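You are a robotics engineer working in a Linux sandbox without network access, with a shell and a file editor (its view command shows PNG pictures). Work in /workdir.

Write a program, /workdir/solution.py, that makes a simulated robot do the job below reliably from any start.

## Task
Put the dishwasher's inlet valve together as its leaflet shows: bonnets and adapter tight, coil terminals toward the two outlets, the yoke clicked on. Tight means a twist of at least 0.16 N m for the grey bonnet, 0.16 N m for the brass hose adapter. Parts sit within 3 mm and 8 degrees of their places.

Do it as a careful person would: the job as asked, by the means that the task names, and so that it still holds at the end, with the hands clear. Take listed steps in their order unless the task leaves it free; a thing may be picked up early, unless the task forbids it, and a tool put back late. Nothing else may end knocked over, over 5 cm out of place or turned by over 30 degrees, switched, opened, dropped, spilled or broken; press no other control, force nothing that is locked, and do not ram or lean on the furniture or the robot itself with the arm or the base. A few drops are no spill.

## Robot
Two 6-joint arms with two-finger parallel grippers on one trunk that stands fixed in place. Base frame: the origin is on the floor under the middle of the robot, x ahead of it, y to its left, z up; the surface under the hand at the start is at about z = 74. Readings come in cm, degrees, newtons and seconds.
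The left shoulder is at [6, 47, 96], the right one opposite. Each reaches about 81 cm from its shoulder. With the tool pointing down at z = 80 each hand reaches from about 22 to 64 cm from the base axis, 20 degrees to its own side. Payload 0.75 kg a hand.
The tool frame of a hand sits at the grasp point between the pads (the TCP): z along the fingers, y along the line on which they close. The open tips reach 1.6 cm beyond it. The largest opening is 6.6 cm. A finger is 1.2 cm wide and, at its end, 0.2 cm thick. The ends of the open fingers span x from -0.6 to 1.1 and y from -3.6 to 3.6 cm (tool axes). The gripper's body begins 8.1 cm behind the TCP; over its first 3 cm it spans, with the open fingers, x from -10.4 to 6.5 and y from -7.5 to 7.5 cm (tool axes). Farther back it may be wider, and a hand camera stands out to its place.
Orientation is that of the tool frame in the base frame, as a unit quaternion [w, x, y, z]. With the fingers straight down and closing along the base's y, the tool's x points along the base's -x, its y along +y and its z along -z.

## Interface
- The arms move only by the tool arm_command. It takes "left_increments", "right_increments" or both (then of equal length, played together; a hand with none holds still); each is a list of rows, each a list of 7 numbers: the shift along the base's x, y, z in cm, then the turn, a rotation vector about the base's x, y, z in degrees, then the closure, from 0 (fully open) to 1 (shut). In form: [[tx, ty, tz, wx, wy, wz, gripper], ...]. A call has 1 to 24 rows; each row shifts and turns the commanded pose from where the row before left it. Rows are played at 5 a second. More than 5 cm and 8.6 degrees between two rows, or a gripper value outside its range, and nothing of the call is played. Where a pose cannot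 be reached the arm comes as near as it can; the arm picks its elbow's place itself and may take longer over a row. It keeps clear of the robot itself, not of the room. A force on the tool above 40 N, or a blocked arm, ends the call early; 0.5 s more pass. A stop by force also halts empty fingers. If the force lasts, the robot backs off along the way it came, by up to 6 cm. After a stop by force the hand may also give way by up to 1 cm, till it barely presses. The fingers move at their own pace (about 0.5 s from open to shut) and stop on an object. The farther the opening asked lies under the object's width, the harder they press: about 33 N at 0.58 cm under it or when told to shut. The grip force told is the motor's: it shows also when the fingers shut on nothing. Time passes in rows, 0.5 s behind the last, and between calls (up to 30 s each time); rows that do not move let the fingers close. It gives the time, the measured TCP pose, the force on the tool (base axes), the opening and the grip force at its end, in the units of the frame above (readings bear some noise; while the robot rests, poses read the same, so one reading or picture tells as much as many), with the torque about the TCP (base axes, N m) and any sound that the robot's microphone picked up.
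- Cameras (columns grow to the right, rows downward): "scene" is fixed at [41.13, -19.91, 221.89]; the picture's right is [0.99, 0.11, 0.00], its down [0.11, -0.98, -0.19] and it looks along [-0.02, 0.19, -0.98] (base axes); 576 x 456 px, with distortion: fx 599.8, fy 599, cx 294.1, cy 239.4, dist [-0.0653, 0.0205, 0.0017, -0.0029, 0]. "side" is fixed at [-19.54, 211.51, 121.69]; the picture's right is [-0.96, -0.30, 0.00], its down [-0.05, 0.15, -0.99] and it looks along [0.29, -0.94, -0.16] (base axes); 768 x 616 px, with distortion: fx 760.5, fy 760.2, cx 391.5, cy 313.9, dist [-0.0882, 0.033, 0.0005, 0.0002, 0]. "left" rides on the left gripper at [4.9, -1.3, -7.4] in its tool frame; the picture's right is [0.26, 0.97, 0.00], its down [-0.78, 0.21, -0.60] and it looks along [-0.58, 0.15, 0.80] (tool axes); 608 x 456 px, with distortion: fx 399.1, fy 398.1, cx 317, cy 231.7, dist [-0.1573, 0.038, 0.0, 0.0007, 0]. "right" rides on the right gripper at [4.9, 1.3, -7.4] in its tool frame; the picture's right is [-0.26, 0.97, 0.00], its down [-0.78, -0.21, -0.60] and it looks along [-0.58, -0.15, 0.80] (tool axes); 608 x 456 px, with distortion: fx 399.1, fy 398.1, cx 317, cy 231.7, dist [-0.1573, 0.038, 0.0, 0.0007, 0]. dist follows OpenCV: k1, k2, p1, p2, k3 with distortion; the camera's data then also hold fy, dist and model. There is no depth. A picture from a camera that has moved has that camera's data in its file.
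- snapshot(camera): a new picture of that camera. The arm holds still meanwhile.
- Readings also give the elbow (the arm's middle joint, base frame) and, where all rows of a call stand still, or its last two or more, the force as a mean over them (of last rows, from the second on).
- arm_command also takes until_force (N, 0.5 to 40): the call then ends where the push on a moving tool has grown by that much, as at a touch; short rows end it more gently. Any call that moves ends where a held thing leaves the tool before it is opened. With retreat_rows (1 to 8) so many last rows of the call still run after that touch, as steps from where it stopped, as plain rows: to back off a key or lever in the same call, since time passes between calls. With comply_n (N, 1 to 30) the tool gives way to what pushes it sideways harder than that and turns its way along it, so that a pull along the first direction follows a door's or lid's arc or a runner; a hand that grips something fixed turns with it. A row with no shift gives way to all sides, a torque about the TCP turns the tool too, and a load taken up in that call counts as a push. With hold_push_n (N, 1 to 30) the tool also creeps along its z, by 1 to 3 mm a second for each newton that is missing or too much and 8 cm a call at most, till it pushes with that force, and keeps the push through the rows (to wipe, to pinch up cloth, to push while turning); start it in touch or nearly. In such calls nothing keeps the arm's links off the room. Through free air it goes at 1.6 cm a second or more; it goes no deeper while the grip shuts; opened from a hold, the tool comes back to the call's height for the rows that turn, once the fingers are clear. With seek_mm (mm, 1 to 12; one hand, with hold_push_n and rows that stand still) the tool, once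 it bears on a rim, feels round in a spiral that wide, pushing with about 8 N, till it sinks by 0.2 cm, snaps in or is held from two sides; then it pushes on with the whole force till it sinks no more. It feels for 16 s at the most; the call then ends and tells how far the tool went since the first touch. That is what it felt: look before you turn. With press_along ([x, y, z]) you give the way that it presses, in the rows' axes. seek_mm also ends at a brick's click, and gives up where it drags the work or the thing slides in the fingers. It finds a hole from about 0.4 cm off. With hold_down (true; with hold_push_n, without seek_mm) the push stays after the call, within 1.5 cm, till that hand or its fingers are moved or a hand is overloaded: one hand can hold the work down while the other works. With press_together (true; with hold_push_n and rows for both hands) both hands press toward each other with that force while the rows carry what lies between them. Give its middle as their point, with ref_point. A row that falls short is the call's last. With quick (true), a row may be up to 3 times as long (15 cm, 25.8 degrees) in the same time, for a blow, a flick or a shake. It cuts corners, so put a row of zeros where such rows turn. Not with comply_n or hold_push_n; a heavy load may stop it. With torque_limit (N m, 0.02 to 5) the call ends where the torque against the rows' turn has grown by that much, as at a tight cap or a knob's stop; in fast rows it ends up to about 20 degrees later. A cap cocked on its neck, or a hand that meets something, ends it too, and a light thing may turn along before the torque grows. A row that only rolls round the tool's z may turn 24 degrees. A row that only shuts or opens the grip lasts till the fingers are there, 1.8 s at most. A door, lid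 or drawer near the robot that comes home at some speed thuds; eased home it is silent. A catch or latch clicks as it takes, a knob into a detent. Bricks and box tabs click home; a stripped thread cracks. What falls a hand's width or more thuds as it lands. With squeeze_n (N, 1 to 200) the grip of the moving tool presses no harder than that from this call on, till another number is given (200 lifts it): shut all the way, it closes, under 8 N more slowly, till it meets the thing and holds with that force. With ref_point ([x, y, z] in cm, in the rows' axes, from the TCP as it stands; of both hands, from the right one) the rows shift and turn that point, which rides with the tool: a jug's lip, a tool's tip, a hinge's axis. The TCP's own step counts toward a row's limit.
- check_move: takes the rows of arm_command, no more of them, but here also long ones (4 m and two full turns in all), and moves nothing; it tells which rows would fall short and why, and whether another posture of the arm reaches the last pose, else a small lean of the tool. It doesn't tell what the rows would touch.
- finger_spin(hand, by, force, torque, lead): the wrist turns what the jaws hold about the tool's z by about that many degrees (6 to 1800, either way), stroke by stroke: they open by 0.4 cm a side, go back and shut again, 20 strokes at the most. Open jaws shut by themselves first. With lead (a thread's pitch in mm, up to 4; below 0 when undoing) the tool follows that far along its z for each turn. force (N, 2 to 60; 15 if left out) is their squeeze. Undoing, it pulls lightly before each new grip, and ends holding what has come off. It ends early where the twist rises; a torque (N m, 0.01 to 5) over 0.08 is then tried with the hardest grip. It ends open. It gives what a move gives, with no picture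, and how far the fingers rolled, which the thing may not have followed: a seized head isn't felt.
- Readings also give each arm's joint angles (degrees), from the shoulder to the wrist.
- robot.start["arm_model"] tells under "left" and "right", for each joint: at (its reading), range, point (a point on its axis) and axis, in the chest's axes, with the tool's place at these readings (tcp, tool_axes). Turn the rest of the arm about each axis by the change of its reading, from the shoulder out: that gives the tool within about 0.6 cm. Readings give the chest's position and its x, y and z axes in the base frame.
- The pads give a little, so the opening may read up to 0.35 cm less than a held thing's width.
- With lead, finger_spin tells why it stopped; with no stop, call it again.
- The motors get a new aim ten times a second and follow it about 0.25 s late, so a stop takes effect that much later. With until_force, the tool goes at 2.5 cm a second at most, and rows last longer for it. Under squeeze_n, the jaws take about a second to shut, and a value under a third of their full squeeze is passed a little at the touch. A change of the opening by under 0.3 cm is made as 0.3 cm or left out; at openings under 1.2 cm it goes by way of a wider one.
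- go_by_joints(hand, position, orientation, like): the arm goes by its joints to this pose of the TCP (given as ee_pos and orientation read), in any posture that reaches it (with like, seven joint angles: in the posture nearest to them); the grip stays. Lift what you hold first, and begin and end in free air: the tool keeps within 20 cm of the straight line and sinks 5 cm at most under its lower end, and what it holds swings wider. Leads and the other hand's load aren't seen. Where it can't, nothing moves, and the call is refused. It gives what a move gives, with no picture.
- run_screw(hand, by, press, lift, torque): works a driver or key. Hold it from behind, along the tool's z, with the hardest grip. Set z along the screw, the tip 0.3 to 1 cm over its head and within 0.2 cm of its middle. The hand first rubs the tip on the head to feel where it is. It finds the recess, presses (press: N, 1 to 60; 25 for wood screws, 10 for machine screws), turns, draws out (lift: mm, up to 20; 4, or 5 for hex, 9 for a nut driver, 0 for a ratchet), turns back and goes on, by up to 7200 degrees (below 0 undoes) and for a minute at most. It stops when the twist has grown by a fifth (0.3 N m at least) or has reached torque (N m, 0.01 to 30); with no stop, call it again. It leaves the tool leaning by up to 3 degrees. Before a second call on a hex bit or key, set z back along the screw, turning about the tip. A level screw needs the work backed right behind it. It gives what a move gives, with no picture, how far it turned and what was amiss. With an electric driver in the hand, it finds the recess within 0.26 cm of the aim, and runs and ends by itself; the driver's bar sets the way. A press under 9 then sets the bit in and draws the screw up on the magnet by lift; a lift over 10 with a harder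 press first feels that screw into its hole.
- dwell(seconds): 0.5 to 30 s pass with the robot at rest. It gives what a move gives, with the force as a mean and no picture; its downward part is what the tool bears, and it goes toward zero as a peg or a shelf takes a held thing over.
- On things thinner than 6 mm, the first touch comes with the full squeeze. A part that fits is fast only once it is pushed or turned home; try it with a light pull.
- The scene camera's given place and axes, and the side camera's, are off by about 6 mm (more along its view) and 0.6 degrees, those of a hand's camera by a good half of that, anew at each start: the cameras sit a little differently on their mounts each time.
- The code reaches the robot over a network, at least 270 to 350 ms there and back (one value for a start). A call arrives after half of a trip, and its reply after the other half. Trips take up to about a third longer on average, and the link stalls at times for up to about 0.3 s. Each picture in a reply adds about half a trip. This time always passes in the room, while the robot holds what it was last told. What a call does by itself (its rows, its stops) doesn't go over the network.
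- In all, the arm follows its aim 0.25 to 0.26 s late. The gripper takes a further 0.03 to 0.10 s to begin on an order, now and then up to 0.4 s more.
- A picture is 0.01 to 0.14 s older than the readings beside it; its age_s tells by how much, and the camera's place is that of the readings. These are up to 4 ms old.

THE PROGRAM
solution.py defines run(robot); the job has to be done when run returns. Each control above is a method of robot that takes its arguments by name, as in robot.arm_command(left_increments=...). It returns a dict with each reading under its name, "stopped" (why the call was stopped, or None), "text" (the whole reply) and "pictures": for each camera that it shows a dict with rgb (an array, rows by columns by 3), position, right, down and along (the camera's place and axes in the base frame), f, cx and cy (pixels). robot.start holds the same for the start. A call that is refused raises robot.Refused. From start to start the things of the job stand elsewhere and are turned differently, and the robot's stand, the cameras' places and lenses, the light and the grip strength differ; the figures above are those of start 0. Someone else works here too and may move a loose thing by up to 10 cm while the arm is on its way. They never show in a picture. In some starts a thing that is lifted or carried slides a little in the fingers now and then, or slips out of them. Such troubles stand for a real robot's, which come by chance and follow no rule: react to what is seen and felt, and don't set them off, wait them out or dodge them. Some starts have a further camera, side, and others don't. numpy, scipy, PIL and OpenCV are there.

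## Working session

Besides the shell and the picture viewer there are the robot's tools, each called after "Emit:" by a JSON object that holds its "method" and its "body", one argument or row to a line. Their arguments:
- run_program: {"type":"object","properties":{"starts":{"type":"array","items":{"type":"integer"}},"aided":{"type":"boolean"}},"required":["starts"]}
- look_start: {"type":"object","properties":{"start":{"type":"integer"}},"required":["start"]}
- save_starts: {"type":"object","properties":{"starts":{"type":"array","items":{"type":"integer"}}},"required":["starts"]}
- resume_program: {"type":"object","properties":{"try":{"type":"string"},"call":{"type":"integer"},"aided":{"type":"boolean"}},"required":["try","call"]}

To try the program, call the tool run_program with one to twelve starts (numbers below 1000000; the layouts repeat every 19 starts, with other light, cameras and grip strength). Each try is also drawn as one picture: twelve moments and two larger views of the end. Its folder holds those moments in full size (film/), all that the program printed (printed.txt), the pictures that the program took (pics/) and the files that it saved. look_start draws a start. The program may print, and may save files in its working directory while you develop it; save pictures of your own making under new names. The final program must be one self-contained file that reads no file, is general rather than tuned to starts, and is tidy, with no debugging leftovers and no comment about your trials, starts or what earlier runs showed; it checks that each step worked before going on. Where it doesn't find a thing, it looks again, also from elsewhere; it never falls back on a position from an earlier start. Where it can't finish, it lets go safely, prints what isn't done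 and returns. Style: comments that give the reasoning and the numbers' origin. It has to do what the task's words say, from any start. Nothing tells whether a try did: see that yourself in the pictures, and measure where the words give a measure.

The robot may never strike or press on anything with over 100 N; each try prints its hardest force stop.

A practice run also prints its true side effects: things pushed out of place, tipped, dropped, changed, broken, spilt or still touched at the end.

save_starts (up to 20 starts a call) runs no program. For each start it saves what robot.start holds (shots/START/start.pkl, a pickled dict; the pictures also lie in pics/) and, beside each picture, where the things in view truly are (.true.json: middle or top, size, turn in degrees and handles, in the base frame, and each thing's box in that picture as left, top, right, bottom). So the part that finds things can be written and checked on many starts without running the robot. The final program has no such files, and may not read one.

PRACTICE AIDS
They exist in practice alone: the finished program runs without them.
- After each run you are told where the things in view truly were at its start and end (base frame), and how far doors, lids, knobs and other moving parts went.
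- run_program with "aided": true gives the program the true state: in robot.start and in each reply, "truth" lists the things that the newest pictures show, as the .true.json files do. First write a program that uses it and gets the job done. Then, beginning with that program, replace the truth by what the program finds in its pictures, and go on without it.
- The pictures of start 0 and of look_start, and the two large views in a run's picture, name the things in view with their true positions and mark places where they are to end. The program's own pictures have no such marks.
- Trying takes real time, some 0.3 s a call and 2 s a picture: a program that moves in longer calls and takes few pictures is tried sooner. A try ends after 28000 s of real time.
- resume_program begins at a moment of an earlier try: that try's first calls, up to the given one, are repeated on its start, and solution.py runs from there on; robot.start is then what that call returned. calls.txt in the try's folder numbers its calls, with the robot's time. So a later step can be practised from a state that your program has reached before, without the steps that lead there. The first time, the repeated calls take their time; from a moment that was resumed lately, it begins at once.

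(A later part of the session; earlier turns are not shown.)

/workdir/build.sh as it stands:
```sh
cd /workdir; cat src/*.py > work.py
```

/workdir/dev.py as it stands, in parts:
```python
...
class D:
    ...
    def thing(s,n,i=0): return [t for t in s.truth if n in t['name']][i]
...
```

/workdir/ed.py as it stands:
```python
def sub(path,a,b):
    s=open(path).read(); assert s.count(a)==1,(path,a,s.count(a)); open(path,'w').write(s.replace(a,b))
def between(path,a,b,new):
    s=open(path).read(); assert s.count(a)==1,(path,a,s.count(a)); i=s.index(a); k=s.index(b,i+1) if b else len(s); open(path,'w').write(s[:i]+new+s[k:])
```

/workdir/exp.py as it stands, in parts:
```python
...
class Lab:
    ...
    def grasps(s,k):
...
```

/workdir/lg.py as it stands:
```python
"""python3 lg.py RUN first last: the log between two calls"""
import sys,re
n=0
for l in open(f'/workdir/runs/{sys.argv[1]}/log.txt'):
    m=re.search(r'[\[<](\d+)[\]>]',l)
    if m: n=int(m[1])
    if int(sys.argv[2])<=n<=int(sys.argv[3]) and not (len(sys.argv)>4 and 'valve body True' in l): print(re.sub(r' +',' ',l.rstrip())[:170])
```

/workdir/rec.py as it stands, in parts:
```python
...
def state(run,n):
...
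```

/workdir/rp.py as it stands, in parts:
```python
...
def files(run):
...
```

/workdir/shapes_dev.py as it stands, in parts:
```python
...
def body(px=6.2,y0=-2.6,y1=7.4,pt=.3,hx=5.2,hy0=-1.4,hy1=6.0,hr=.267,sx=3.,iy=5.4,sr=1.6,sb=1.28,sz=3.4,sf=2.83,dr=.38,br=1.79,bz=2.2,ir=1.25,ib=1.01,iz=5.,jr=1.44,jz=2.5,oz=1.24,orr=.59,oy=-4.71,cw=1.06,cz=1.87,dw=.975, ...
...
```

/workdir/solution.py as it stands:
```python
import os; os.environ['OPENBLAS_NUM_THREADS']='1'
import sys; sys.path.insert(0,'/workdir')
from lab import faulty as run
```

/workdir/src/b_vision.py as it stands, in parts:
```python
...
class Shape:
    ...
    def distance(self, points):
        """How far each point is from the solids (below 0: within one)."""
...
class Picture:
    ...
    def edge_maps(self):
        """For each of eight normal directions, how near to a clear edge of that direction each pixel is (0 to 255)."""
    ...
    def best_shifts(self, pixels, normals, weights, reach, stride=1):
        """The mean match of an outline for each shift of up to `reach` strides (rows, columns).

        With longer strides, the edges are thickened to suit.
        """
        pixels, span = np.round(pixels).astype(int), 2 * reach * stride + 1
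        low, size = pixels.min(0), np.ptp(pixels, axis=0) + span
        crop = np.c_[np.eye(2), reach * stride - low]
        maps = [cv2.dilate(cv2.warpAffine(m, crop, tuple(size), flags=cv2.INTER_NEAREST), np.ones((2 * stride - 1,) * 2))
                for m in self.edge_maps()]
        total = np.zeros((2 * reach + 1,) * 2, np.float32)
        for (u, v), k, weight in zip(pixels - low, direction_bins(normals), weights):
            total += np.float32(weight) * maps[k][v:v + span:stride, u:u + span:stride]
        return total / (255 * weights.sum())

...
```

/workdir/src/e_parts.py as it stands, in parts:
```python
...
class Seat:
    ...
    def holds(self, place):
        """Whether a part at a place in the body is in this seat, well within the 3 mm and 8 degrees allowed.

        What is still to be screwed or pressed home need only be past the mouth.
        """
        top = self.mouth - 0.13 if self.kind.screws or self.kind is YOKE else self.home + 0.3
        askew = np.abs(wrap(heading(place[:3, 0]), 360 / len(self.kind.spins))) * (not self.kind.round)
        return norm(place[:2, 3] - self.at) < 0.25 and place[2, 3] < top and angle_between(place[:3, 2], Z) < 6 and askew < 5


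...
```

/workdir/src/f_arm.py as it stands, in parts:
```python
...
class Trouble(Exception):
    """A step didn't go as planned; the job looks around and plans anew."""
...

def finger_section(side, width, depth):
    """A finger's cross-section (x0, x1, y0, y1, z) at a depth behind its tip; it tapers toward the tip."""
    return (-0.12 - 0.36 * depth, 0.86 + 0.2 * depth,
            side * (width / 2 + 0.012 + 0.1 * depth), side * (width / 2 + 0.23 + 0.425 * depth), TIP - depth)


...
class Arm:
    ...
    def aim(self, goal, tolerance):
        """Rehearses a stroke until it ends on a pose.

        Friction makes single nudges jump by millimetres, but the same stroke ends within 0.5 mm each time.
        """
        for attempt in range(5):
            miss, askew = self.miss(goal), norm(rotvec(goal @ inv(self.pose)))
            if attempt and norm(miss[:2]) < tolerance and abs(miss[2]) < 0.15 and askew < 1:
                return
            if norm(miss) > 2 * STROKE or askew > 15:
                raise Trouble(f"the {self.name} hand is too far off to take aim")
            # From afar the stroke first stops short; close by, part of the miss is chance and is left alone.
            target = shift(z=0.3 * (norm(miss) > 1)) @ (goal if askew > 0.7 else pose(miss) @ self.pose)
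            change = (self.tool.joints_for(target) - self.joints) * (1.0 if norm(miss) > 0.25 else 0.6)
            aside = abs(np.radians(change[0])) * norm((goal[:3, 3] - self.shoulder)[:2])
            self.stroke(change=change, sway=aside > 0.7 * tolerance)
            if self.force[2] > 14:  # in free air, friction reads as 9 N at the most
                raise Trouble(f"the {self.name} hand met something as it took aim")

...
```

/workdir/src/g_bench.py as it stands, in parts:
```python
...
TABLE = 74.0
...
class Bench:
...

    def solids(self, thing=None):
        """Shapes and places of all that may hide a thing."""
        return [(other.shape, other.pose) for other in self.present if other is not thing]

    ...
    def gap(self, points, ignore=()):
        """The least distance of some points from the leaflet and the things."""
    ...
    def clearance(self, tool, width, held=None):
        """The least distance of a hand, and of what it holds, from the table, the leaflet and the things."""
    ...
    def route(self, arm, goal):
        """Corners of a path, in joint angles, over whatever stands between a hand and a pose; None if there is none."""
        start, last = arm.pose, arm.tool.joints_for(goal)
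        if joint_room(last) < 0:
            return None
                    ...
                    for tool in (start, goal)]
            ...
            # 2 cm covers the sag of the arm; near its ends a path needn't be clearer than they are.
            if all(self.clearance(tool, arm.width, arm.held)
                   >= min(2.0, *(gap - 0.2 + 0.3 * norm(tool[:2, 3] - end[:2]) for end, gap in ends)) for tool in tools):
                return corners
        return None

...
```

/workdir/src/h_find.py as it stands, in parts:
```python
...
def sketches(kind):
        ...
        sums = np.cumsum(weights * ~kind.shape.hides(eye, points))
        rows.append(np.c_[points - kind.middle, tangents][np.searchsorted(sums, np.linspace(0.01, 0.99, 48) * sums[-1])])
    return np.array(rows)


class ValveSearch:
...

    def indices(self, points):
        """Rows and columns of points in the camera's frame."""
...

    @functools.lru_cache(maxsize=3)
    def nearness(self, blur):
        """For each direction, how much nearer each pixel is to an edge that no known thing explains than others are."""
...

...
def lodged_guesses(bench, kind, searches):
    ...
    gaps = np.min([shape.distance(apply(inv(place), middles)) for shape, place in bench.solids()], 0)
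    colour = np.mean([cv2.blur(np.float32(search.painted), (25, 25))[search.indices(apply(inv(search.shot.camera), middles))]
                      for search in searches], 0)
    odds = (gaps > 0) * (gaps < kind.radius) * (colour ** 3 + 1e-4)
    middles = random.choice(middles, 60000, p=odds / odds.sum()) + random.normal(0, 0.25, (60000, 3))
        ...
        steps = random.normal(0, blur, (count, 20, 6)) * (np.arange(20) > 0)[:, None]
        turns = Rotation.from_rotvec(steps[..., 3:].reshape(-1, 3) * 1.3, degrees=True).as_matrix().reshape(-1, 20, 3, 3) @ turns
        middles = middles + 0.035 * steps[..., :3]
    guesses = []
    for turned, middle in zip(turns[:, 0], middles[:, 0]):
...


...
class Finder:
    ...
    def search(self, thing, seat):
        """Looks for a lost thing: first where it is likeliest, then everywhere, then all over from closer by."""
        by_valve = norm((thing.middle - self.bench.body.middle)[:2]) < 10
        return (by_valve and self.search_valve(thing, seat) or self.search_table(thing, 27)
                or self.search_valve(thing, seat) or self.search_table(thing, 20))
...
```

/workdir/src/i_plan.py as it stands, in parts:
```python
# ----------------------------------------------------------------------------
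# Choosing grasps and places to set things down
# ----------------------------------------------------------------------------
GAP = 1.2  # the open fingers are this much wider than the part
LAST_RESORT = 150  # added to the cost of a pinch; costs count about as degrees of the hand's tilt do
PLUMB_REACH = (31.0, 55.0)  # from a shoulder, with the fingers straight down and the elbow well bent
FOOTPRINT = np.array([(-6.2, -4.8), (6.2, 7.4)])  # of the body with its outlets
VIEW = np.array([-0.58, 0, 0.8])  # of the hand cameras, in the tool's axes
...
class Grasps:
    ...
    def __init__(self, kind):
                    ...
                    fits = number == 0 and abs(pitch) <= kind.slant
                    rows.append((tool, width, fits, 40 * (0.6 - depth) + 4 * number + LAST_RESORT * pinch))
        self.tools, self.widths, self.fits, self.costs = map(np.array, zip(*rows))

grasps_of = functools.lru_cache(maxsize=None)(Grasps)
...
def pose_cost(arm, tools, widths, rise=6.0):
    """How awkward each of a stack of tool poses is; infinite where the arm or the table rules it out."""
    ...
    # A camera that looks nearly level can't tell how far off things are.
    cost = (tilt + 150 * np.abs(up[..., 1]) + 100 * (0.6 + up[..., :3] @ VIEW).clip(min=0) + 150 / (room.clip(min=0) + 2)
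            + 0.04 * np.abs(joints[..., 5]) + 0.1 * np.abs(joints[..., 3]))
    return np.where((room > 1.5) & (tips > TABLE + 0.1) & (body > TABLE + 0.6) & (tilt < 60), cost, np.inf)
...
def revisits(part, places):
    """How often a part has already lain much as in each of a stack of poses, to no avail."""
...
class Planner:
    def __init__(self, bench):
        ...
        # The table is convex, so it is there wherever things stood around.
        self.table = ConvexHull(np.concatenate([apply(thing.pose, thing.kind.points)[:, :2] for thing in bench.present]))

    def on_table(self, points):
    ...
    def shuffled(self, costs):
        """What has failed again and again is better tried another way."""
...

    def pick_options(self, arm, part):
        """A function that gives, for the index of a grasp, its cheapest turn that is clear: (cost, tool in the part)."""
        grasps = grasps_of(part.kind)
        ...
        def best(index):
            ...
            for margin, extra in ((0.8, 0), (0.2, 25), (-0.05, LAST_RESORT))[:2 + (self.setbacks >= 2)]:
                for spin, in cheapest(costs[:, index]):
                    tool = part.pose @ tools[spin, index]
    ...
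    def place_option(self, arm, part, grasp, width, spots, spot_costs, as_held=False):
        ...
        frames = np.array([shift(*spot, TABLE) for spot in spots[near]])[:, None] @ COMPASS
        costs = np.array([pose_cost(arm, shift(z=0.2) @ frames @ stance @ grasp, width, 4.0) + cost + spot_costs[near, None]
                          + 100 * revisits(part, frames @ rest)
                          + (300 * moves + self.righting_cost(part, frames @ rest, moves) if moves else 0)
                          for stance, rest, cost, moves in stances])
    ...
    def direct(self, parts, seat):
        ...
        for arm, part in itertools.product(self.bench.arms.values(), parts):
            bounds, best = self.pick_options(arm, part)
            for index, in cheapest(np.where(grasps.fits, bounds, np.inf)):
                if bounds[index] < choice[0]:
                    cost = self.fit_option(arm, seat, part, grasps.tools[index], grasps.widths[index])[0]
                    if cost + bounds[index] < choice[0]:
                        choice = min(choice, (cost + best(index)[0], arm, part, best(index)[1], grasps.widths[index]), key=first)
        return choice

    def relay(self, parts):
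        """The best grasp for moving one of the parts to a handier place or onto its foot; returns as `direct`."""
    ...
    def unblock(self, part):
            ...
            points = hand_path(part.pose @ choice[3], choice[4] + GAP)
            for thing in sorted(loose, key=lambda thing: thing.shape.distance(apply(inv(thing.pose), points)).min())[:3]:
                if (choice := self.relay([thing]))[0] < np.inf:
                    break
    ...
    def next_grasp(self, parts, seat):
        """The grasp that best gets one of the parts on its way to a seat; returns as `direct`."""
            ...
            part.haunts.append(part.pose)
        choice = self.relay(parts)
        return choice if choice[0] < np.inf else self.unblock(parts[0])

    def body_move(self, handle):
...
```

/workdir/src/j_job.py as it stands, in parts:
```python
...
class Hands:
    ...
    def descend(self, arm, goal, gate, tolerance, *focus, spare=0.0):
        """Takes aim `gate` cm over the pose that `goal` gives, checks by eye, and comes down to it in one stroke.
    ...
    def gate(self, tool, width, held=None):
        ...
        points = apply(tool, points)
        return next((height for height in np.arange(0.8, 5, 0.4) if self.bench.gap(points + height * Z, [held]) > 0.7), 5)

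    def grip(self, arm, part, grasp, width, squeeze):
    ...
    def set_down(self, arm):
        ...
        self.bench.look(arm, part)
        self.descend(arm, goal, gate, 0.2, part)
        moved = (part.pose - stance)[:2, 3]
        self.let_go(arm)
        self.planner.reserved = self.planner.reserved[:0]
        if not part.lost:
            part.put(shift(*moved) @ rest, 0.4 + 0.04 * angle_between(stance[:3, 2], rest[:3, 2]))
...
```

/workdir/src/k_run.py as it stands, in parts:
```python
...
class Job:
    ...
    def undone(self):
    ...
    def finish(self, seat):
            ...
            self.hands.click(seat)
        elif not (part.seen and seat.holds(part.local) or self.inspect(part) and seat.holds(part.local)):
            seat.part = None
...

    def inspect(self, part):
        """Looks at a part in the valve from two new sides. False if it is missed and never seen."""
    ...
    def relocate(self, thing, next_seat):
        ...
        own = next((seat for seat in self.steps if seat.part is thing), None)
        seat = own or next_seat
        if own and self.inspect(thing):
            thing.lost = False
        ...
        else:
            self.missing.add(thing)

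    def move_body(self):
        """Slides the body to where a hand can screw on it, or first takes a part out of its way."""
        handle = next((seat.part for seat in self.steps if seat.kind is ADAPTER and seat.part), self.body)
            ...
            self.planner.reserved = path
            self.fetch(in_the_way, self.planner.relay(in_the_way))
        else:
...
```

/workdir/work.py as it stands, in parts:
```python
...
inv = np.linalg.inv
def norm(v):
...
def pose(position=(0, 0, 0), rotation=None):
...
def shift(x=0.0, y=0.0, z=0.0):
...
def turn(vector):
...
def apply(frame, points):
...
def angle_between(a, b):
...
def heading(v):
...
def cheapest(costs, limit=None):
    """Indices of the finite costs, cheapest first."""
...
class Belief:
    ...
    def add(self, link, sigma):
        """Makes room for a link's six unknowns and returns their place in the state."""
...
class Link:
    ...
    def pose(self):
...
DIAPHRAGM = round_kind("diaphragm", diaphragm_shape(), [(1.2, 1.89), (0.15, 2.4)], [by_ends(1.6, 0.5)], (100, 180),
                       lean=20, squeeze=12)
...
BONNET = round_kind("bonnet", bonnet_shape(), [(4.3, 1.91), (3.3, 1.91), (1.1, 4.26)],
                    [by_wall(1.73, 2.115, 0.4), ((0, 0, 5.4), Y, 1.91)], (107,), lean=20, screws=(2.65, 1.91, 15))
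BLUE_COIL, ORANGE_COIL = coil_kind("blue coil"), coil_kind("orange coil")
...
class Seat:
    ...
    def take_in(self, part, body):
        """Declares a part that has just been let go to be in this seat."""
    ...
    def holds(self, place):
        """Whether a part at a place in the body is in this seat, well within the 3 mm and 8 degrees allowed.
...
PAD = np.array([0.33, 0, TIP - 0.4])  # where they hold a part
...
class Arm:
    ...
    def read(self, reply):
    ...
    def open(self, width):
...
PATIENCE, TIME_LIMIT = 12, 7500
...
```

View /workdir/v/a.png

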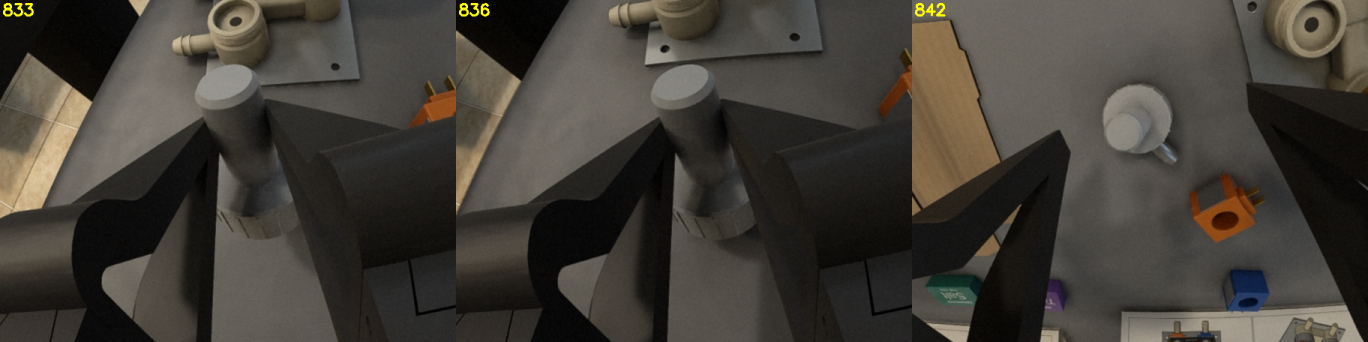

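```bash
cd /workdir && python3 rr.py 044_start37 855 866 2 | cut -c1-300; python3 lg.py 044_start37 860 900 x | grep -v aimed | cut -c1-150 | head -20; rm -f v/a.png; python3 rp.py 044_start37 3 0.75 850 860 863 || python3 -c "
import rp; print([k for k in rp.files('044_start37') if 840<k<875])"
```

```text
855 arm 24 [15, 0.12] [43.22, 11.61, 80.55] [1.9, -3.1, 15.5] [0.24, 0.48, 0.13] 1.8 ([44.7, 14.2], -92.0, 0) [('bonnet', [2.95, -0.05, 5.9], 101.0, 0), ('plunger', [2.95, -0.05, 5.6], 151.0, 0)] 
856 arm 19 [15, 0.12] [43.23, 11.65, 80.49] [1.0, -2.6, 15.9] [0.11, 0.15, 0.13] 1.78 ([44.7, 14.2], -92.0, 0) [('bonnet', [2.95, -0.05, 5.8], 36.0, 0), ('plunger', [2.95, -0.05, 5.6], 151.0, 0)] 
857 arm 1 [] [43.13, 11.53, 80.52] [0.0, 0.3, 0.6] [-0.14, -0.05, -0.02] 2.98 ([44.8, 14.7], -92.0, 0) [('bonnet', [3.05, 0.06, 5.9], 36.0, 0), ('plunger', [2.95, -0.05, 5.6], 153.0, 0)] 
858 go_ 0 [] [43.13, 11.53, 80.52] [0.0, -0.1, 2.1] [0.0, -0.03, 0.03] 2.99 ([44.8, 14.7], -92.0, 0) [('bonnet', [3.05, 0.06, 5.9], 36.0, 0), ('plunger', [2.95, -0.05, 5.6], 153.0, 0)] 
859 arm 8 [] [42.75, 11.87, 83.38] [1.5, -2.1, -8.1] [-0.23, 0.06, 0.0] 2.98 ([44.4, 15.1], -93.0, 1) [('bonnet', [3.07, 0.01, 5.8], 35.0, 1), ('plunger', [2.97, 0.0, 5.5], 152.0, 1)] 
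860 snap
861 arm 8 [] [42.76, 11.94, 87.55] [1.0, -0.2, -4.0] [-0.1, -0.02, -0.05] 2.98 ([44.4, 14.9], -92.0, 0) [('bonnet', [2.95, 0.05, 5.9], 36.0, 0), ('plunger', [2.95, 0.05, 5.6], 138.0, 0)] 
862 arm 11 [] [45.15, 14.1, 88.86] [-6.9, 5.0, 0.2] [0.0, -0.14, -0.14] 2.98 ([44.4, 14.9], -92.0, 0) [('bonnet', [2.95, 0.05, 5.9], 36.0, 0), ('adapter', [-0.04, 5.35, 5.9], -18.0, 0)] 
863 arm 1 [] [45.16, 14.1, 88.87] [-1.1, 0.0, 0.0] [0.0, -0.01, 0.02] 6.58 ([44.4, 14.9], -92.0, 0) [('bonnet', [2.95, 0.05, 5.9], 36.0, 0), ('adapter', [-0.04, 5.35, 5.9], -18.0, 0)] 
864 snap
865 arm 15 [] [40.82, 17.15, 88.23] [6.6, -4.5, -1.8] [0.16, 0.0, -0.14] 6.58 ([44.4, 14.9], -92.0, 0) [('plunger', [-3.05, -0.06, 5.6], -174.0, 0), ('bonnet', [-3.06, 0.04, 5.6], -163.0, 0)] 
866 snap
 [860] bonnet False s0.24v1.09 s0.36v1.08 d [0. 0. 0.] err[ 1.3 0.6 -29. ] tilt 0/1
!! [860] Setback: the bonnet isn't where it should be.
 [861] to relocate bonnet [43.12 12.16 79.75]
 [864] bonnet True s0.73v1.18 d [ 0. -0.1 -0.2] err[ 5.5 3.7 -1.2] tilt 0/0
 [866] bonnet True s0.75v1.19 d [ 0. -0. -0.] err[ 5.6 3.7 -1.1] tilt 0/0
 [866] relocated bonnet lost=False [43.56 12.37 79.74] err[ 5.6 3.7 -1.1] tilt 0/0
 [866] to grip bonnet left at [43.56 12.37 79.74] tilt 0 pitch 0
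 [870] bonnet True s0.67v1.15 d [0. 0.1 0.1] err[ 5.6 3.8 -1. ] tilt 0/0
 [873] bonnet True s0.65v1.14 d [-0. 0. 0.] err[ 5.6 3.8 -1. ] tilt 0/0
 [875] down 4.8 [-1.3 0.5 -0. ] F [-0.3 1.1 1.6]
 [876] shut 1.75
 [876] gripped bonnet left tilt 0 pitch 0 w 1.75/1.91 at [43.47 12.43 80.61] q [ -43. 42. 76. -1. 64. -158.]
 [877] roll 84 z 80.47 F [-0.5 2.7 15.7] T 0.13 w 1.73 [([44.3, 14.8, 76.5], -92.0), ([42.9, 11.9, 79.8], -42.0)]
 [878] roll 83 z 80.42 F [-1.9 0.6 16.5] T 0.11 w 1.72 [([44.4, 14.8, 76.5], -92.0), ([42.9, 11.9, 79.8], -125.0)]
 [879] roll 84 z 80.40 F [-0.9 -0.8 17.5] T 0.18 w 1.75 [([44.4, 14.8, 76.5], -92.0), ([42.9, 11.9, 79.7], 150.0)]
 [880] roll 63 z 80.32 F [-1.5 0.6 16.2] T 0.14 w 1.72 [([44.4, 14.8, 76.5], -92.0), ([42.9, 11.9, 79.7], 87.0)]
 [884] bonnet True s0.71v1.11 d [-0. 0. -0.1] err[ 6.4 4. -0.8] tilt 0/0
 [884] to grip bonnet left at [43.54 12.3 79.57] tilt 0 pitch 0
 [889] bonnet True s0.70v1.15 d [ 0. 0. -0.1] err[ 6.5 4. -0.8] tilt 0/0
 [893] bonnet True s0.69v1.13 d [ 0. -0. -0.] err[ 6.5 4. -0.8] tilt 0/0
[844, 849, 860, 864, 866, 870, 873]Traceback (most recent call last):
  File "/workdir/rp.py", line 13, in <module>
    im=cv2.imread(F[int(c)]); cv2.putText(im,c,(3,20),0,.7,(0,255,255),2); ims.append(im)
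                  ~^^^^^^^^
KeyError: 850
```

```bash
cd /workdir && python3 - <<'E'
from ed import *
sub('src/f_arm.py','''def finger_section(''','''class Touch(Trouble):
    """A hand, or what it holds, rests on something where there should be free air."""


def finger_section(''')
sub('src/f_arm.py','''raise Trouble(f"the {self.name} hand met something''','''raise Touch(f"the {self.name} hand met something''')
sub('src/j_job.py','''        self.descend(arm, goal, gate, 0.2, part)
''','''        try:
            self.descend(arm, goal, gate, 0.2, part)
        except Touch:
            part.lost = True  # it hangs lower than it seemed, and is on the table already
''')
between('src/k_run.py','''        elif not (part.seen and seat.holds(part.local) or''','''    def inspect''','''        elif not (part.seen and seat.holds(part.local)):
            if not self.inspect(part):
                part.lost = True
                raise Trouble(f"the {seat.kind.name} isn't in its seat")
            if not seat.holds(part.local):
                seat.part = None
                raise Trouble(f"the {seat.kind.name} doesn't sit well")
        seat.done, self.planner.setbacks = True, 0

''')
between('src/k_run.py','''        seat = own or next_seat
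''','''    def move_body''','''        seat, by_valve = own or next_seat, self.bench.by_valve(thing)
        if own and self.inspect(thing):
            thing.lost = False
            return
        if self.finder.search(thing, seat):
            if own:
                seat.part, seat.done = None, False
            if thing.parent is self.body and thing.kind is seat.kind and not seat.part and seat.holds(thing.local):
                seat.take_in(thing, self.body)
        elif own:
            thing.lost, thing.seen = False, True  # it is nowhere else, so it was the light that hid it
            return
        elif thing is self.body:
            raise Trouble("the valve body is nowhere to be seen")
        else:
            self.missing.add(thing)
        if by_valve and thing not in self.fallen:
            self.doubt_loose_seats()

    def doubt_loose_seats(self):
        """A part that falls on the valve may knock others out of their seats, so these have to be seen again."""
        for number, seat in enumerate(self.steps):
            capped = any(cap.part and cap.kind.screws and cap.at == seat.at for cap in self.steps[number:])
            if seat.done and not capped:
                seat.done = seat.part.seen = False

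''')
sub('src/k_run.py','''        if by_valve and thing not in self.fallen:
''','''        if by_valve:
''')
sub('src/k_run.py','''        else:
            self.missing.add(thing)
''','''        else:
            self.missing.add(thing)
            thing.local = shift(40, 5, TABLE)
''') if 0 else None
sub('src/g_bench.py','''    def solids(self, thing=None):''','''    def by_valve(self, thing):
        return norm((thing.middle - self.body.middle)[:2]) < 10

    def solids(self, thing=None):''')
sub('src/h_find.py','''        by_valve = norm((thing.middle - self.bench.body.middle)[:2]) < 10
        return (by_valve and self.search_valve''','''        return (self.bench.by_valve(thing) and self.search_valve''')
E
sh build.sh; sed -n '/^class Job/,/^    def move_body/p' src/k_run.py
```

```text
class Job:
    def __init__(self, bench):
        self.bench, self.body = bench, bench.body
        self.finder, self.planner = Finder(bench), Planner(bench)
        self.hands = Hands(bench, self.planner)
        self.steps = leaflet_steps()
        self.missing = set()  # lost things that were searched for in vain
        self.attempts = 0     # to insert the held part from its present grasp

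    @property
    def undone(self):
        return [seat for seat in self.steps if not seat.done]

    def advance(self, seat):
        bench = self.bench
        loose = [thing for thing in bench.things if not any(other.part is thing for other in self.steps)]
        spares = [thing for thing in loose if thing.kind is seat.kind]
        strays = [thing for thing in loose if thing.parent is self.body and not thing.lost]
        lost = [thing for thing in bench.things if thing.lost and thing not in self.missing]
        if self.body.lost:
            self.relocate(self.body, seat)
        elif bench.carrier:
            self.deliver(bench.carrier, seat)
        elif lost:
            self.relocate(lost[0], seat)
        elif strays:
            self.fetch(strays, self.planner.next_grasp(strays, seat))
        elif not self.planner.body_is_handy:
            self.move_body()
        elif seat.part:
            self.finish(seat)
        elif all(part.lost for part in spares):
            self.missing -= set(spares)
            raise Trouble(f"the {seat.kind.name} is nowhere to be seen")
        else:
            spares = [part for part in spares if not part.lost]
            self.fetch(spares, self.planner.next_grasp(spares, seat))

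    def fetch(self, parts, choice):
        """Takes up what the planner has chosen for the sake of some parts."""
        cost, *hold = choice
        if cost == np.inf:
            parts[0].lost = True  # it may lie otherwise than it seemed
            raise NoWay(f"no hand can take the {parts[0].kind.name}")
        self.attempts = 0
        self.hands.take(*hold)
        hold[0].lift(2.0)

    def deliver(self, arm, seat):
        """Puts the held part into its seat, or else down."""
        part, spin = arm.held, None
        part.lost = self.bench.check(Shot(arm), part) is False
        if part.kind is seat.kind and not (seat.part or part.lost) and self.attempts < 2 and self.planner.body_is_handy:
            spin = self.planner.fit_option(arm, seat, part, inv(part.local), arm.width + 0.1)[1]
        if spin is None:
            self.planner.setbacks += 0.3
            return self.hands.set_down(arm)
        self.attempts += 1
        self.hands.insert(arm, seat, spin)
        plumb = angle_between(arm.pose[:3, 2], -Z) < 4 and norm((arm.pose - part.pose)[:2, 3]) < 0.45
        if plumb and arm is self.planner.worker and (seat.kind.screws or seat.kind is YOKE):
            arm.held = None
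            seat.take_in(part, self.body)
            return self.finish(seat)
        self.hands.let_go(arm)
        seat.take_in(part, self.body)
        self.bench.look(arm, self.body, part)

    def finish(self, seat):
        """Makes a part fast in its seat, or makes sure that it sits there well; if it doesn't, it is fitted anew."""
        part = seat.part
        if seat.kind.screws:
            self.hands.screw(seat)
        elif seat.kind is YOKE:
            self.hands.click(seat)
        elif not (part.seen and seat.holds(part.local)):
            if not self.inspect(part):
                part.lost = True
                raise Trouble(f"the {seat.kind.name} isn't in its seat")
            if not seat.holds(part.local):
                seat.part = None
                raise Trouble(f"the {seat.kind.name} doesn't sit well")
        seat.done, self.planner.setbacks = True, 0

    def inspect(self, part):
        """Looks at a part in the valve from two new sides. False if it is missed and never seen."""
        found = []
        for _ in range(2):
            shot = self.finder.shoot(part.middle, 18)
            self.bench.check(shot, self.body)
            found.append(self.bench.check(shot, part))
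        return True in found or False not in found

    def relocate(self, thing, next_seat):
        """Looks for a lost thing, first in its seat if it has been fitted."""
        own = next((seat for seat in self.steps if seat.part is thing), None)
        seat, by_valve = own or next_seat, self.bench.by_valve(thing)
        if own and self.inspect(thing):
            thing.lost = False
            return
        if self.finder.search(thing, seat):
            if own:
                seat.part, seat.done = None, False
            if thing.parent is self.body and thing.kind is seat.kind and not seat.part and seat.holds(thing.local):
                seat.take_in(thing, self.body)
        elif own:
            thing.lost, thing.seen = False, True  # it is nowhere else, so it was the light that hid it
            return
        elif thing is self.body:
            raise Trouble("the valve body is nowhere to be seen")
        else:
            self.missing.add(thing)
        if by_valve:
            self.doubt_loose_seats()

    def doubt_loose_seats(self):
        """A part that falls on the valve may knock others out of their seats, so these have to be seen again."""
        for number, seat in enumerate(self.steps):
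            capped = any(cap.part and cap.kind.screws and cap.at == seat.at for cap in self.steps[number:])
            if seat.done and not capped:
                seat.done = seat.part.seen = False

    def move_body(self):
```

```bash
cd /workdir && python3 - <<'E'
from ed import *
sub('src/k_run.py','''        seat.done, self.planner.setbacks = True, 0
''','''        seat.done = True
        if len(self.undone) < self.fewest_undone:
            self.fewest_undone, self.planner.setbacks = len(self.undone), 0
''')
sub('src/k_run.py','''        self.missing = set()  #''','''        self.fewest_undone = len(self.steps)
        self.missing = set()  #''')
sub('src/k_run.py','''            self.missing -= set(spares)
''','''            self.missing -= set(spares)
            self.planner.setbacks += PATIENCE / 4  # three searches of the whole table are enough
''')
E
sh build.sh; awk 'length>120{print FILENAME":"FNR": "length}' src/*.py | tr '\n' ' '; python3 -m pyflakes work.py 2>&1 | head; cat ps.py | head -30
```

```text
src/b_vision.py:260: 121 src/e_parts.py:247: 125 src/g_bench.py:212: 121 src/h_find.py:144: 121 src/h_find.py:201: 125 src/h_find.py:214: 129 src/i_plan.py:60: 121 src/i_plan.py:90: 121 src/i_plan.py:122: 121 src/i_plan.py:210: 124 src/i_plan.py:233: 129 src/i_plan.py:246: 129 src/i_plan.py:258: 121 src/j_job.py:53: 122 
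python3.13: No module named pyflakes
"""kinematic test of the planner: does a fallen part get into its seat?"""
from bm import *
import sys
def setup(i):
    b,truth=truth_bench(i); lf=next(t for t in truth if t['name']=='valve leaflet')
    pl=pose((*lf['centre'][:2],74),rot((lf['yaw']+90)*Z))@shift(-9.7); b.leaflets=[(leaflet_shape(42),pl)]
    for a in b.arms.values(): a.tool.offsets=np.r_[0,0,0,np.random.default_rng(i).normal(0,3,3)]; a.tool.joints=a.tool.joints_for(parking(a))
    P=Planner(b)
    if not P.body_is_handy:
        arm,G,w,path,bl=P.body_move(b.body); b.body.put(path[-1],.1)
        for t in bl:
            P.reserved=path; s,c=P.spots(t); t.put(shift(*s[c.argmin()],TABLE),.1)
        P.reserved=path[:0]
    return b,P
def trial(i,k,rest,rng,verbose=False):
    b,P=setup(i); steps=leaflet_steps(); seat=steps[k]; used=[]
    for s in steps[:k]:
        t=next(t for t in b.things if t.kind is s.kind and t not in used); used.append(t); s.take_in(t,b.body); t.local=shift(*s.at,s.home)
    parts=[t for t in b.things if t.kind is seat.kind and t not in used]; part=parts[0]; kind=part.kind
    if rest is not None:
        spots=PLAN[::4,::4,:2].reshape(-1,2); spots=spots[P.on_table(spots)>-1]; spots=spots[P.elbow_room(spots,part)>kind.radius+.3]
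        part.put(shift(*spots[rng.integers(len(spots))],TABLE)@turn(rng.uniform(0,360)*Z)@kind.rests[rest][0],.1)
    out=[f'L{i} {kind.name} r{rest} {part.middle[:2].round()} body{b.body.pose[:2,3].round()}']
    goal=part
    for move in range(12):
        c=P.next_grasp([goal],seat)
        if c[0]==np.inf: return 99,out+['no grasp']
        _,arm,part,g,w=c; kind=part.kind; tool=part.pose@g@step(rng.normal(0,1,6)*(.07,.02,.12,.5,1.5,.5))
        if kind.round: part.local=part.local@turn((heading(g[:3,1])-90)*Z)
        arm.tool.joints=arm.tool.joints_for(shift(z=3)@tool); part.reset(arm.tool,inv(tool)@part.pose,np.ones(6)); arm.held=part
```

```bash
cd /workdir && python3 - <<'E'
from ed import *
sub('src/b_vision.py','''        maps = [cv2.dilate(cv2.warpAffine(m, crop, tuple(size), flags=cv2.INTER_NEAREST), np.ones((2 * stride - 1,) * 2))
                for m in self.edge_maps()]
''','''        pen = np.ones((2 * stride - 1,) * 2)
        maps = [cv2.dilate(cv2.warpAffine(m, crop, tuple(size), flags=cv2.INTER_NEAREST), pen) for m in self.edge_maps()]
'''.replace('''maps = [cv2.dilate(cv2.warpAffine(m, crop, tuple(size), flags=cv2.INTER_NEAREST), pen) for m in self.edge_maps()]''','''maps = [cv2.dilate(cv2.warpAffine(edges, crop, tuple(size), flags=cv2.INTER_NEAREST), pen)
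                for edges in self.edge_maps()]'''))
sub('src/e_parts.py','''        return norm(place[:2, 3] - self.at) < 0.25 and place[2, 3] < top and angle_between(place[:3, 2], Z) < 6 and askew < 5
''','''        return (norm(place[:2, 3] - self.at) < 0.25 and place[2, 3] < top
                and angle_between(place[:3, 2], Z) < 6 and askew < 5)
''')
sub('src/g_bench.py','''            if all(self.clearance(tool, arm.width, arm.held)
                   >= min(2.0, *(gap - 0.2 + 0.3 * norm(tool[:2, 3] - end[:2]) for end, gap in ends)) for tool in tools):
''','''            if all(self.clearance(tool, arm.width, arm.held)
                   >= min(2.0, *(gap - 0.2 + 0.3 * norm(tool[:2, 3] - end[:2]) for end, gap in ends))
                   for tool in tools):
''')
sub('src/h_find.py','''        rows.append(np.c_[points - kind.middle, tangents][np.searchsorted(sums, np.linspace(0.01, 0.99, 48) * sums[-1])])
''','''        chosen = np.searchsorted(sums, np.linspace(0.01, 0.99, 48) * sums[-1])
        rows.append(np.c_[points - kind.middle, tangents][chosen])
''')
sub('src/h_find.py','''    colour = np.mean([cv2.blur(np.float32(search.painted), (25, 25))[search.indices(apply(inv(search.shot.camera), middles))]
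                      for search in searches], 0)
''','''    colour = np.mean([search.colour_around(middles) for search in searches], 0)
''')
sub('src/h_find.py','''    @functools.lru_cache(maxsize=3)
    def nearness''','''    def colour_around(self, points):
        return cv2.blur(np.float32(self.painted), (25, 25))[self.indices(apply(inv(self.shot.camera), points))]

    @functools.lru_cache(maxsize=3)
    def nearness''')
sub('src/h_find.py','''        turns = Rotation.from_rotvec(steps[..., 3:].reshape(-1, 3) * 1.3, degrees=True).as_matrix().reshape(-1, 20, 3, 3) @ turns
        middles = middles + 0.035 * steps[..., :3]
''','''        tilts = Rotation.from_rotvec(steps[..., 3:].reshape(-1, 3) * 1.3, degrees=True).as_matrix()
        turns, middles = tilts.reshape(-1, 20, 3, 3) @ turns, middles + 0.035 * steps[..., :3]
''')
sub('src/i_plan.py','''    cost = (tilt + 150 * np.abs(up[..., 1]) + 100 * (0.6 + up[..., :3] @ VIEW).clip(min=0) + 150 / (room.clip(min=0) + 2)
            + 0.04''','''    cost = (tilt + 150 * np.abs(up[..., 1]) + 100 * (0.6 + up[..., :3] @ VIEW).clip(min=0)
            + 150 / (room.clip(min=0) + 2) + 0.04''')
sub('src/i_plan.py','''        self.table = ConvexHull(np.concatenate([apply(thing.pose, thing.kind.points)[:, :2] for thing in bench.present]))
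''','''        self.table = ConvexHull(np.vstack([apply(thing.pose, thing.kind.points)[:, :2] for thing in bench.present]))
''')
sub('src/i_plan.py','''"""A function that gives, for the index of a grasp, its cheapest turn that is clear: (cost, tool in the part)."""''','''"""The least cost of each grasp, and a function that gives one's cheapest clear turn: (cost, tool in part)."""''')
sub('src/i_plan.py','''        costs = np.array([pose_cost(arm, shift(z=0.2) @ frames @ stance @ grasp, width, 4.0) + cost + spot_costs[near, None]
                          + 100 * revisits(part, frames @ rest)
''','''        costs = np.array([pose_cost(arm, shift(z=0.2) @ frames @ stance @ grasp, width, 4.0) + cost
                          + spot_costs[near, None] + 100 * revisits(part, frames @ rest)
''')
sub('src/i_plan.py','''                    if cost + bounds[index] < choice[0]:
                        choice = min(choice, (cost + best(index)[0], arm, part, best(index)[1], grasps.widths[index]), key=first)
''','''                    if cost + bounds[index] < choice[0] and cost + best(index)[0] < choice[0]:
                        choice = (cost + best(index)[0], arm, part, best(index)[1], grasps.widths[index])
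''')
sub('src/i_plan.py','''                        choice = min(choice, (cost + best(index)[0], arm, part, best(index)[1], grasps.widths[index]), key=first)
        return choice

    def unblock''','''                        if cost + best(index)[0] < choice[0]:
                            choice = (cost + best(index)[0], arm, part, best(index)[1], grasps.widths[index])
        return choice

    def unblock''')
sub('src/i_plan.py','''            for thing in sorted(loose, key=lambda thing: thing.shape.distance(apply(inv(thing.pose), points)).min())[:3]:
''','''            loose.sort(key=lambda thing: thing.shape.distance(apply(inv(thing.pose), points)).min())
            for thing in loose[:3]:
''')
sub('src/j_job.py','''        return next((height for height in np.arange(0.8, 5, 0.4) if self.bench.gap(points + height * Z, [held]) > 0.7), 5)
''','''        clear = (height for height in np.arange(0.8, 5, 0.4) if self.bench.gap(points + height * Z, [held]) > 0.7)
        return next(clear, 5)
''')
sub('ps.py','''        if kind.round: part.local=part.local@turn((heading(g[:3,1])-90)*Z)''','''        if kind.round: part.local=part.local@turn((heading(g[:3,1] if abs(g[2,1])<.5 else g[:3,0])-90)*Z)''')
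E
sh build.sh; awk 'length>120{print FILENAME":"FNR": "length}' src/*.py; sed -n 30,60p ps.py; (timeout 500 python3 ps.py 8 1 0 1 2 3 5 > /tmp/o0 2>&1 &  timeout 500 python3 ps.py 8 2 7 8 9 11 > /tmp/o1 2>&1; wait); cat /tmp/o0 /tmp/o1 | cut -c1-200 | tail -40
```

```text
        arm.tool.joints=arm.tool.joints_for(shift(z=3)@tool); part.reset(arm.tool,inv(tool)@part.pose,np.ones(6)); arm.held=part
        out.append(f'{arm.name[0]}{angle_between(tool[:3,2],-Z):.0f}')
        if part is not goal: out.append(kind.name)
        elif P.fit_option(arm,seat,part,inv(part.local),w)[1] is not None: return move,out
        cost,stance,rs=P.place_option(arm,part,inv(part.local),w,*P.spots(part))
        if stance is None: return 98,out+['no place']
        out.append(f'>{angle_between((stance@inv(part.local))[:3,2],-Z):.0f} {rs[:2,3].round()} up{rs[2,:3].round().astype(int)};')
        part.put(rs@step(rng.normal(0,1,6)*(.1,.1,0,0,0,0)),.1); arm.held=None; arm.tool.joints=arm.tool.joints_for(parking(arm)); P.setbacks+=.3; P.reserved=P.reserved[:0]
    return 12,out
if __name__=='__main__':
    rng=np.random.default_rng(int(sys.argv[2])); n=int(sys.argv[1])
    for k in map(int,sys.argv[3:]):
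        kind=leaflet_steps()[k].kind
        for rest in range(len(kind.rests)):
            t0=time.time(); R=[trial(int(rng.integers(19)),k,rest,rng) for _ in range(n)]
            print(kind.name,rest,[r[0] for r in R],'%.0fs'%(time.time()-t0))
            for r in [r for r in R if r[0]>kind.rests[rest][1]+2][:1]: print('     ',*r[1][:10],r[1][-1])
```

```bash
cd /workdir; (timeout 200 python3 -u ps.py 4 1 0 1 2 3 5 > /tmp/o0 2>&1 &  timeout 200 python3 -u ps.py 4 2 7 9 11 > /tmp/o1 2>&1; wait); cat /tmp/o0 /tmp/o1 | cut -c1-200 | tail -40
```

```text
restrictor 0 [0, 0, 0, 0] 3s
restrictor 1 [1, 0, 1, 0] 98s
restrictor 2 [1, 3, 1, 1] 78s
strainer 0 [0, 0, 0, 0] 2s
bonnet 0 [1, 1, 1, 0] 5s
bonnet 1 [1, 1, 1, 1] 16s
blue coil 0 [0, 0, 0, 1] 5s
blue coil 1 [1, 1, 1, 0] 35s
blue coil 2 [1, 1, 2, 3] 91s
```

```bash
cd /workdir && python3 - <<'E'
from ed import *
sub('src/i_plan.py','''                    rows.append((tool, width, fits, 40 * (0.6 - depth) + 4 * number + LAST_RESORT * pinch))
        self.tools, self.widths, self.fits, self.costs = map''','''                    rows.append((tool, width, fits, pinch, 40 * (0.6 - depth) + 4 * number + 100 * pinch))
        self.tools, self.widths, self.fits, self.pinches, self.costs = map''')
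sub('src/i_plan.py','''LAST_RESORT = 150  # added to the cost of a pinch; costs count about as degrees of the hand's tilt do
''','')
sub('src/i_plan.py','''# Choosing grasps and places to set things down
''','''# Choosing grasps and places to set things down. Costs count about as degrees
# of the hand's tilt do; what can't be done costs infinitely much.
''')
between('src/i_plan.py','''    def pick_options(self, arm, part):''','''                for spin, in cheapest(costs[:, index]):''','''    def pick_options(self, arm, part, cornered=False):
        """The least cost of each grasp, and a function that gives one's cheapest clear turn: (cost, tool in part).

        A `cornered` part may also be pinched, and the fingers may brush past what is beside it.
        """
        grasps = grasps_of(part.kind)
        tools = part.kind.spins[:, None] @ grasps.tools
        costs = self.shuffled(pose_cost(arm, part.pose @ tools, grasps.widths) + grasps.costs)
        costs[:, grasps.pinches & (not cornered)] = np.inf

        @functools.lru_cache(maxsize=None)
        def best(index):
            width = grasps.widths[index] + GAP
            for margin, extra in ((0.8, 0), (0.2, 25), (-0.05, 200))[:2 + cornered]:
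''')
sub('src/i_plan.py','''    def relay(self, parts):''','''    def relay(self, parts, cornered=False):''')
sub('src/i_plan.py','''                bounds, best = self.pick_options(arm, part)
                for index, in cheapest(bounds):''','''                bounds, best = self.pick_options(arm, part, cornered)
                for index, in cheapest(bounds):''')
sub('src/i_plan.py','''        choice = self.relay(parts)
        return choice if choice[0] < np.inf else self.unblock(parts[0])
''','''        if (choice := self.relay(parts, self.setbacks > 3))[0] < np.inf:
            return choice
        if (choice := self.unblock(parts[0]))[0] < np.inf:
            return choice
        return self.relay(parts, True)
''')
sub('src/k_run.py','''self.planner.relay(in_the_way))''','''self.planner.relay(in_the_way, self.planner.setbacks >= 1))''')
E
sh build.sh; cat > t.py <<'E'
from rec import *
for run,n,kind in (('044_start38',837,ORANGE_COIL),('044_start36',816,BONNET),('044_start43',323,DIAPHRAGM)):
    m,job=state(run,n); b=job.bench; seat=job.undone[0]; job.planner.overlooked=[]
    parts=[t for t in b.things if t.kind is kind and not any(s.part is t for s in job.steps)]
    parts=[t for t in parts if t.parent] or parts
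    t0=time.process_time(); c=job.planner.next_grasp(parts,seat)
    print(run,m,parts[0].middle,c[0],'%.1fs'%(time.process_time()-t0),*([c[1].name,c[2].kind.name,apply(c[3],PAD),c[3][:3,2],c[4],'tilt',angle_between((c[2].pose@c[3])[:3,2],-Z)] if len(c)>1 else []))
E
python3 t.py;  (timeout 300 python3 -u ps.py 4 1 0 1 2 3 5 > /tmp/o0 2>&1 &  timeout 300 python3 -u ps.py 4 2 7 9 11 > /tmp/o1 2>&1; wait); cat /tmp/o0 /tmp/o1 | cut -c1-200 | tail -40
```

```text
044_start38 837 [61.33 26.75 75.81] 359.6984943384707 3.1s left orange coil [1.86 0.   1.65] [-0.87  0.   -0.5 ] 3.62 tilt 29.91342677517992
044_start36 816 [34.54 -5.06 77.03] 724.1238203371944 10.9s right bonnet [-0.02  0.01  1.06] [ 0.43 -0.25  0.87] 4.26 tilt 19.403660710672355
044_start43 323 [34.92 10.54 75.08] 709.081759500242 19.5s left diaphragm [-0.   -0.29  0.07] [0.   0.97 0.26] 2.4 tilt 18.791844556799866
restrictor 0 [0, 0, 0, 0] 4s
restrictor 1 [1, 0, 1, 0] 32s
restrictor 2 [1, 3, 1, 1] 82s
strainer 0 [0, 0, 0, 0] 2s
strainer 1 [0, 1, 0, 0] 13s
strainer 2 [1, 1, 1, 4] 79s
adapter 0 [1, 1, 1, 0] 4s
adapter 1 [2, 1, 1, 1] 18s
diaphragm 0 [0, 0, 0, 1] 4s
diaphragm 1 [1, 1, 1, 1] 17s
bonnet 0 [1, 1, 1, 0] 6s
bonnet 1 [1, 1, 1, 1] 15s
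blue coil 0 [0, 0, 0, 1] 4s
blue coil 1 [1, 1, 1, 0] 25s
blue coil 2 [1, 1, 2, 3] 19s
blue coil 3 [3, 1, 4, 2] 21s
blue coil 4 [2, 2, 2, 2] 25s
yoke 0 [0, 0, 0, 0] 2s
yoke 1 [1, 1, 2, 1] 15s
yoke 2 [1, 0, 1, 1] 10s
yoke 3 [0, 1, 1, 2] 29s
yoke 4 [1, 1, 1, 1] 21s
```

```bash
cd /workdir && rm -rf /tmp/src_bak6 && cp -r src /tmp/src_bak6 && sh build.sh && cp work.py solution.py && wc solution.py && python3 -c "import ast;ast.parse(open('solution.py').read())" && grep -n "open(\|pickle\|truth\|import " solution.py | head -30
```

```text
  2577  16141 130707 solution.py
1:import collections
2:import contextlib
3:import functools
4:import itertools
6:import cv2
7:import numpy as np
8:from scipy.spatial import ConvexHull
9:from scipy.spatial.transform import Rotation
1138:    def open(self, width):
1389:                    arm.open(width)
1773:        # The first updates were linearised far from the truth, so all are made again from where they ended.
2185:        arm.open(width + GAP)
2225:        arm.open(arm.width + GAP)
2531:                arm.open(arm.width + GAP)
```

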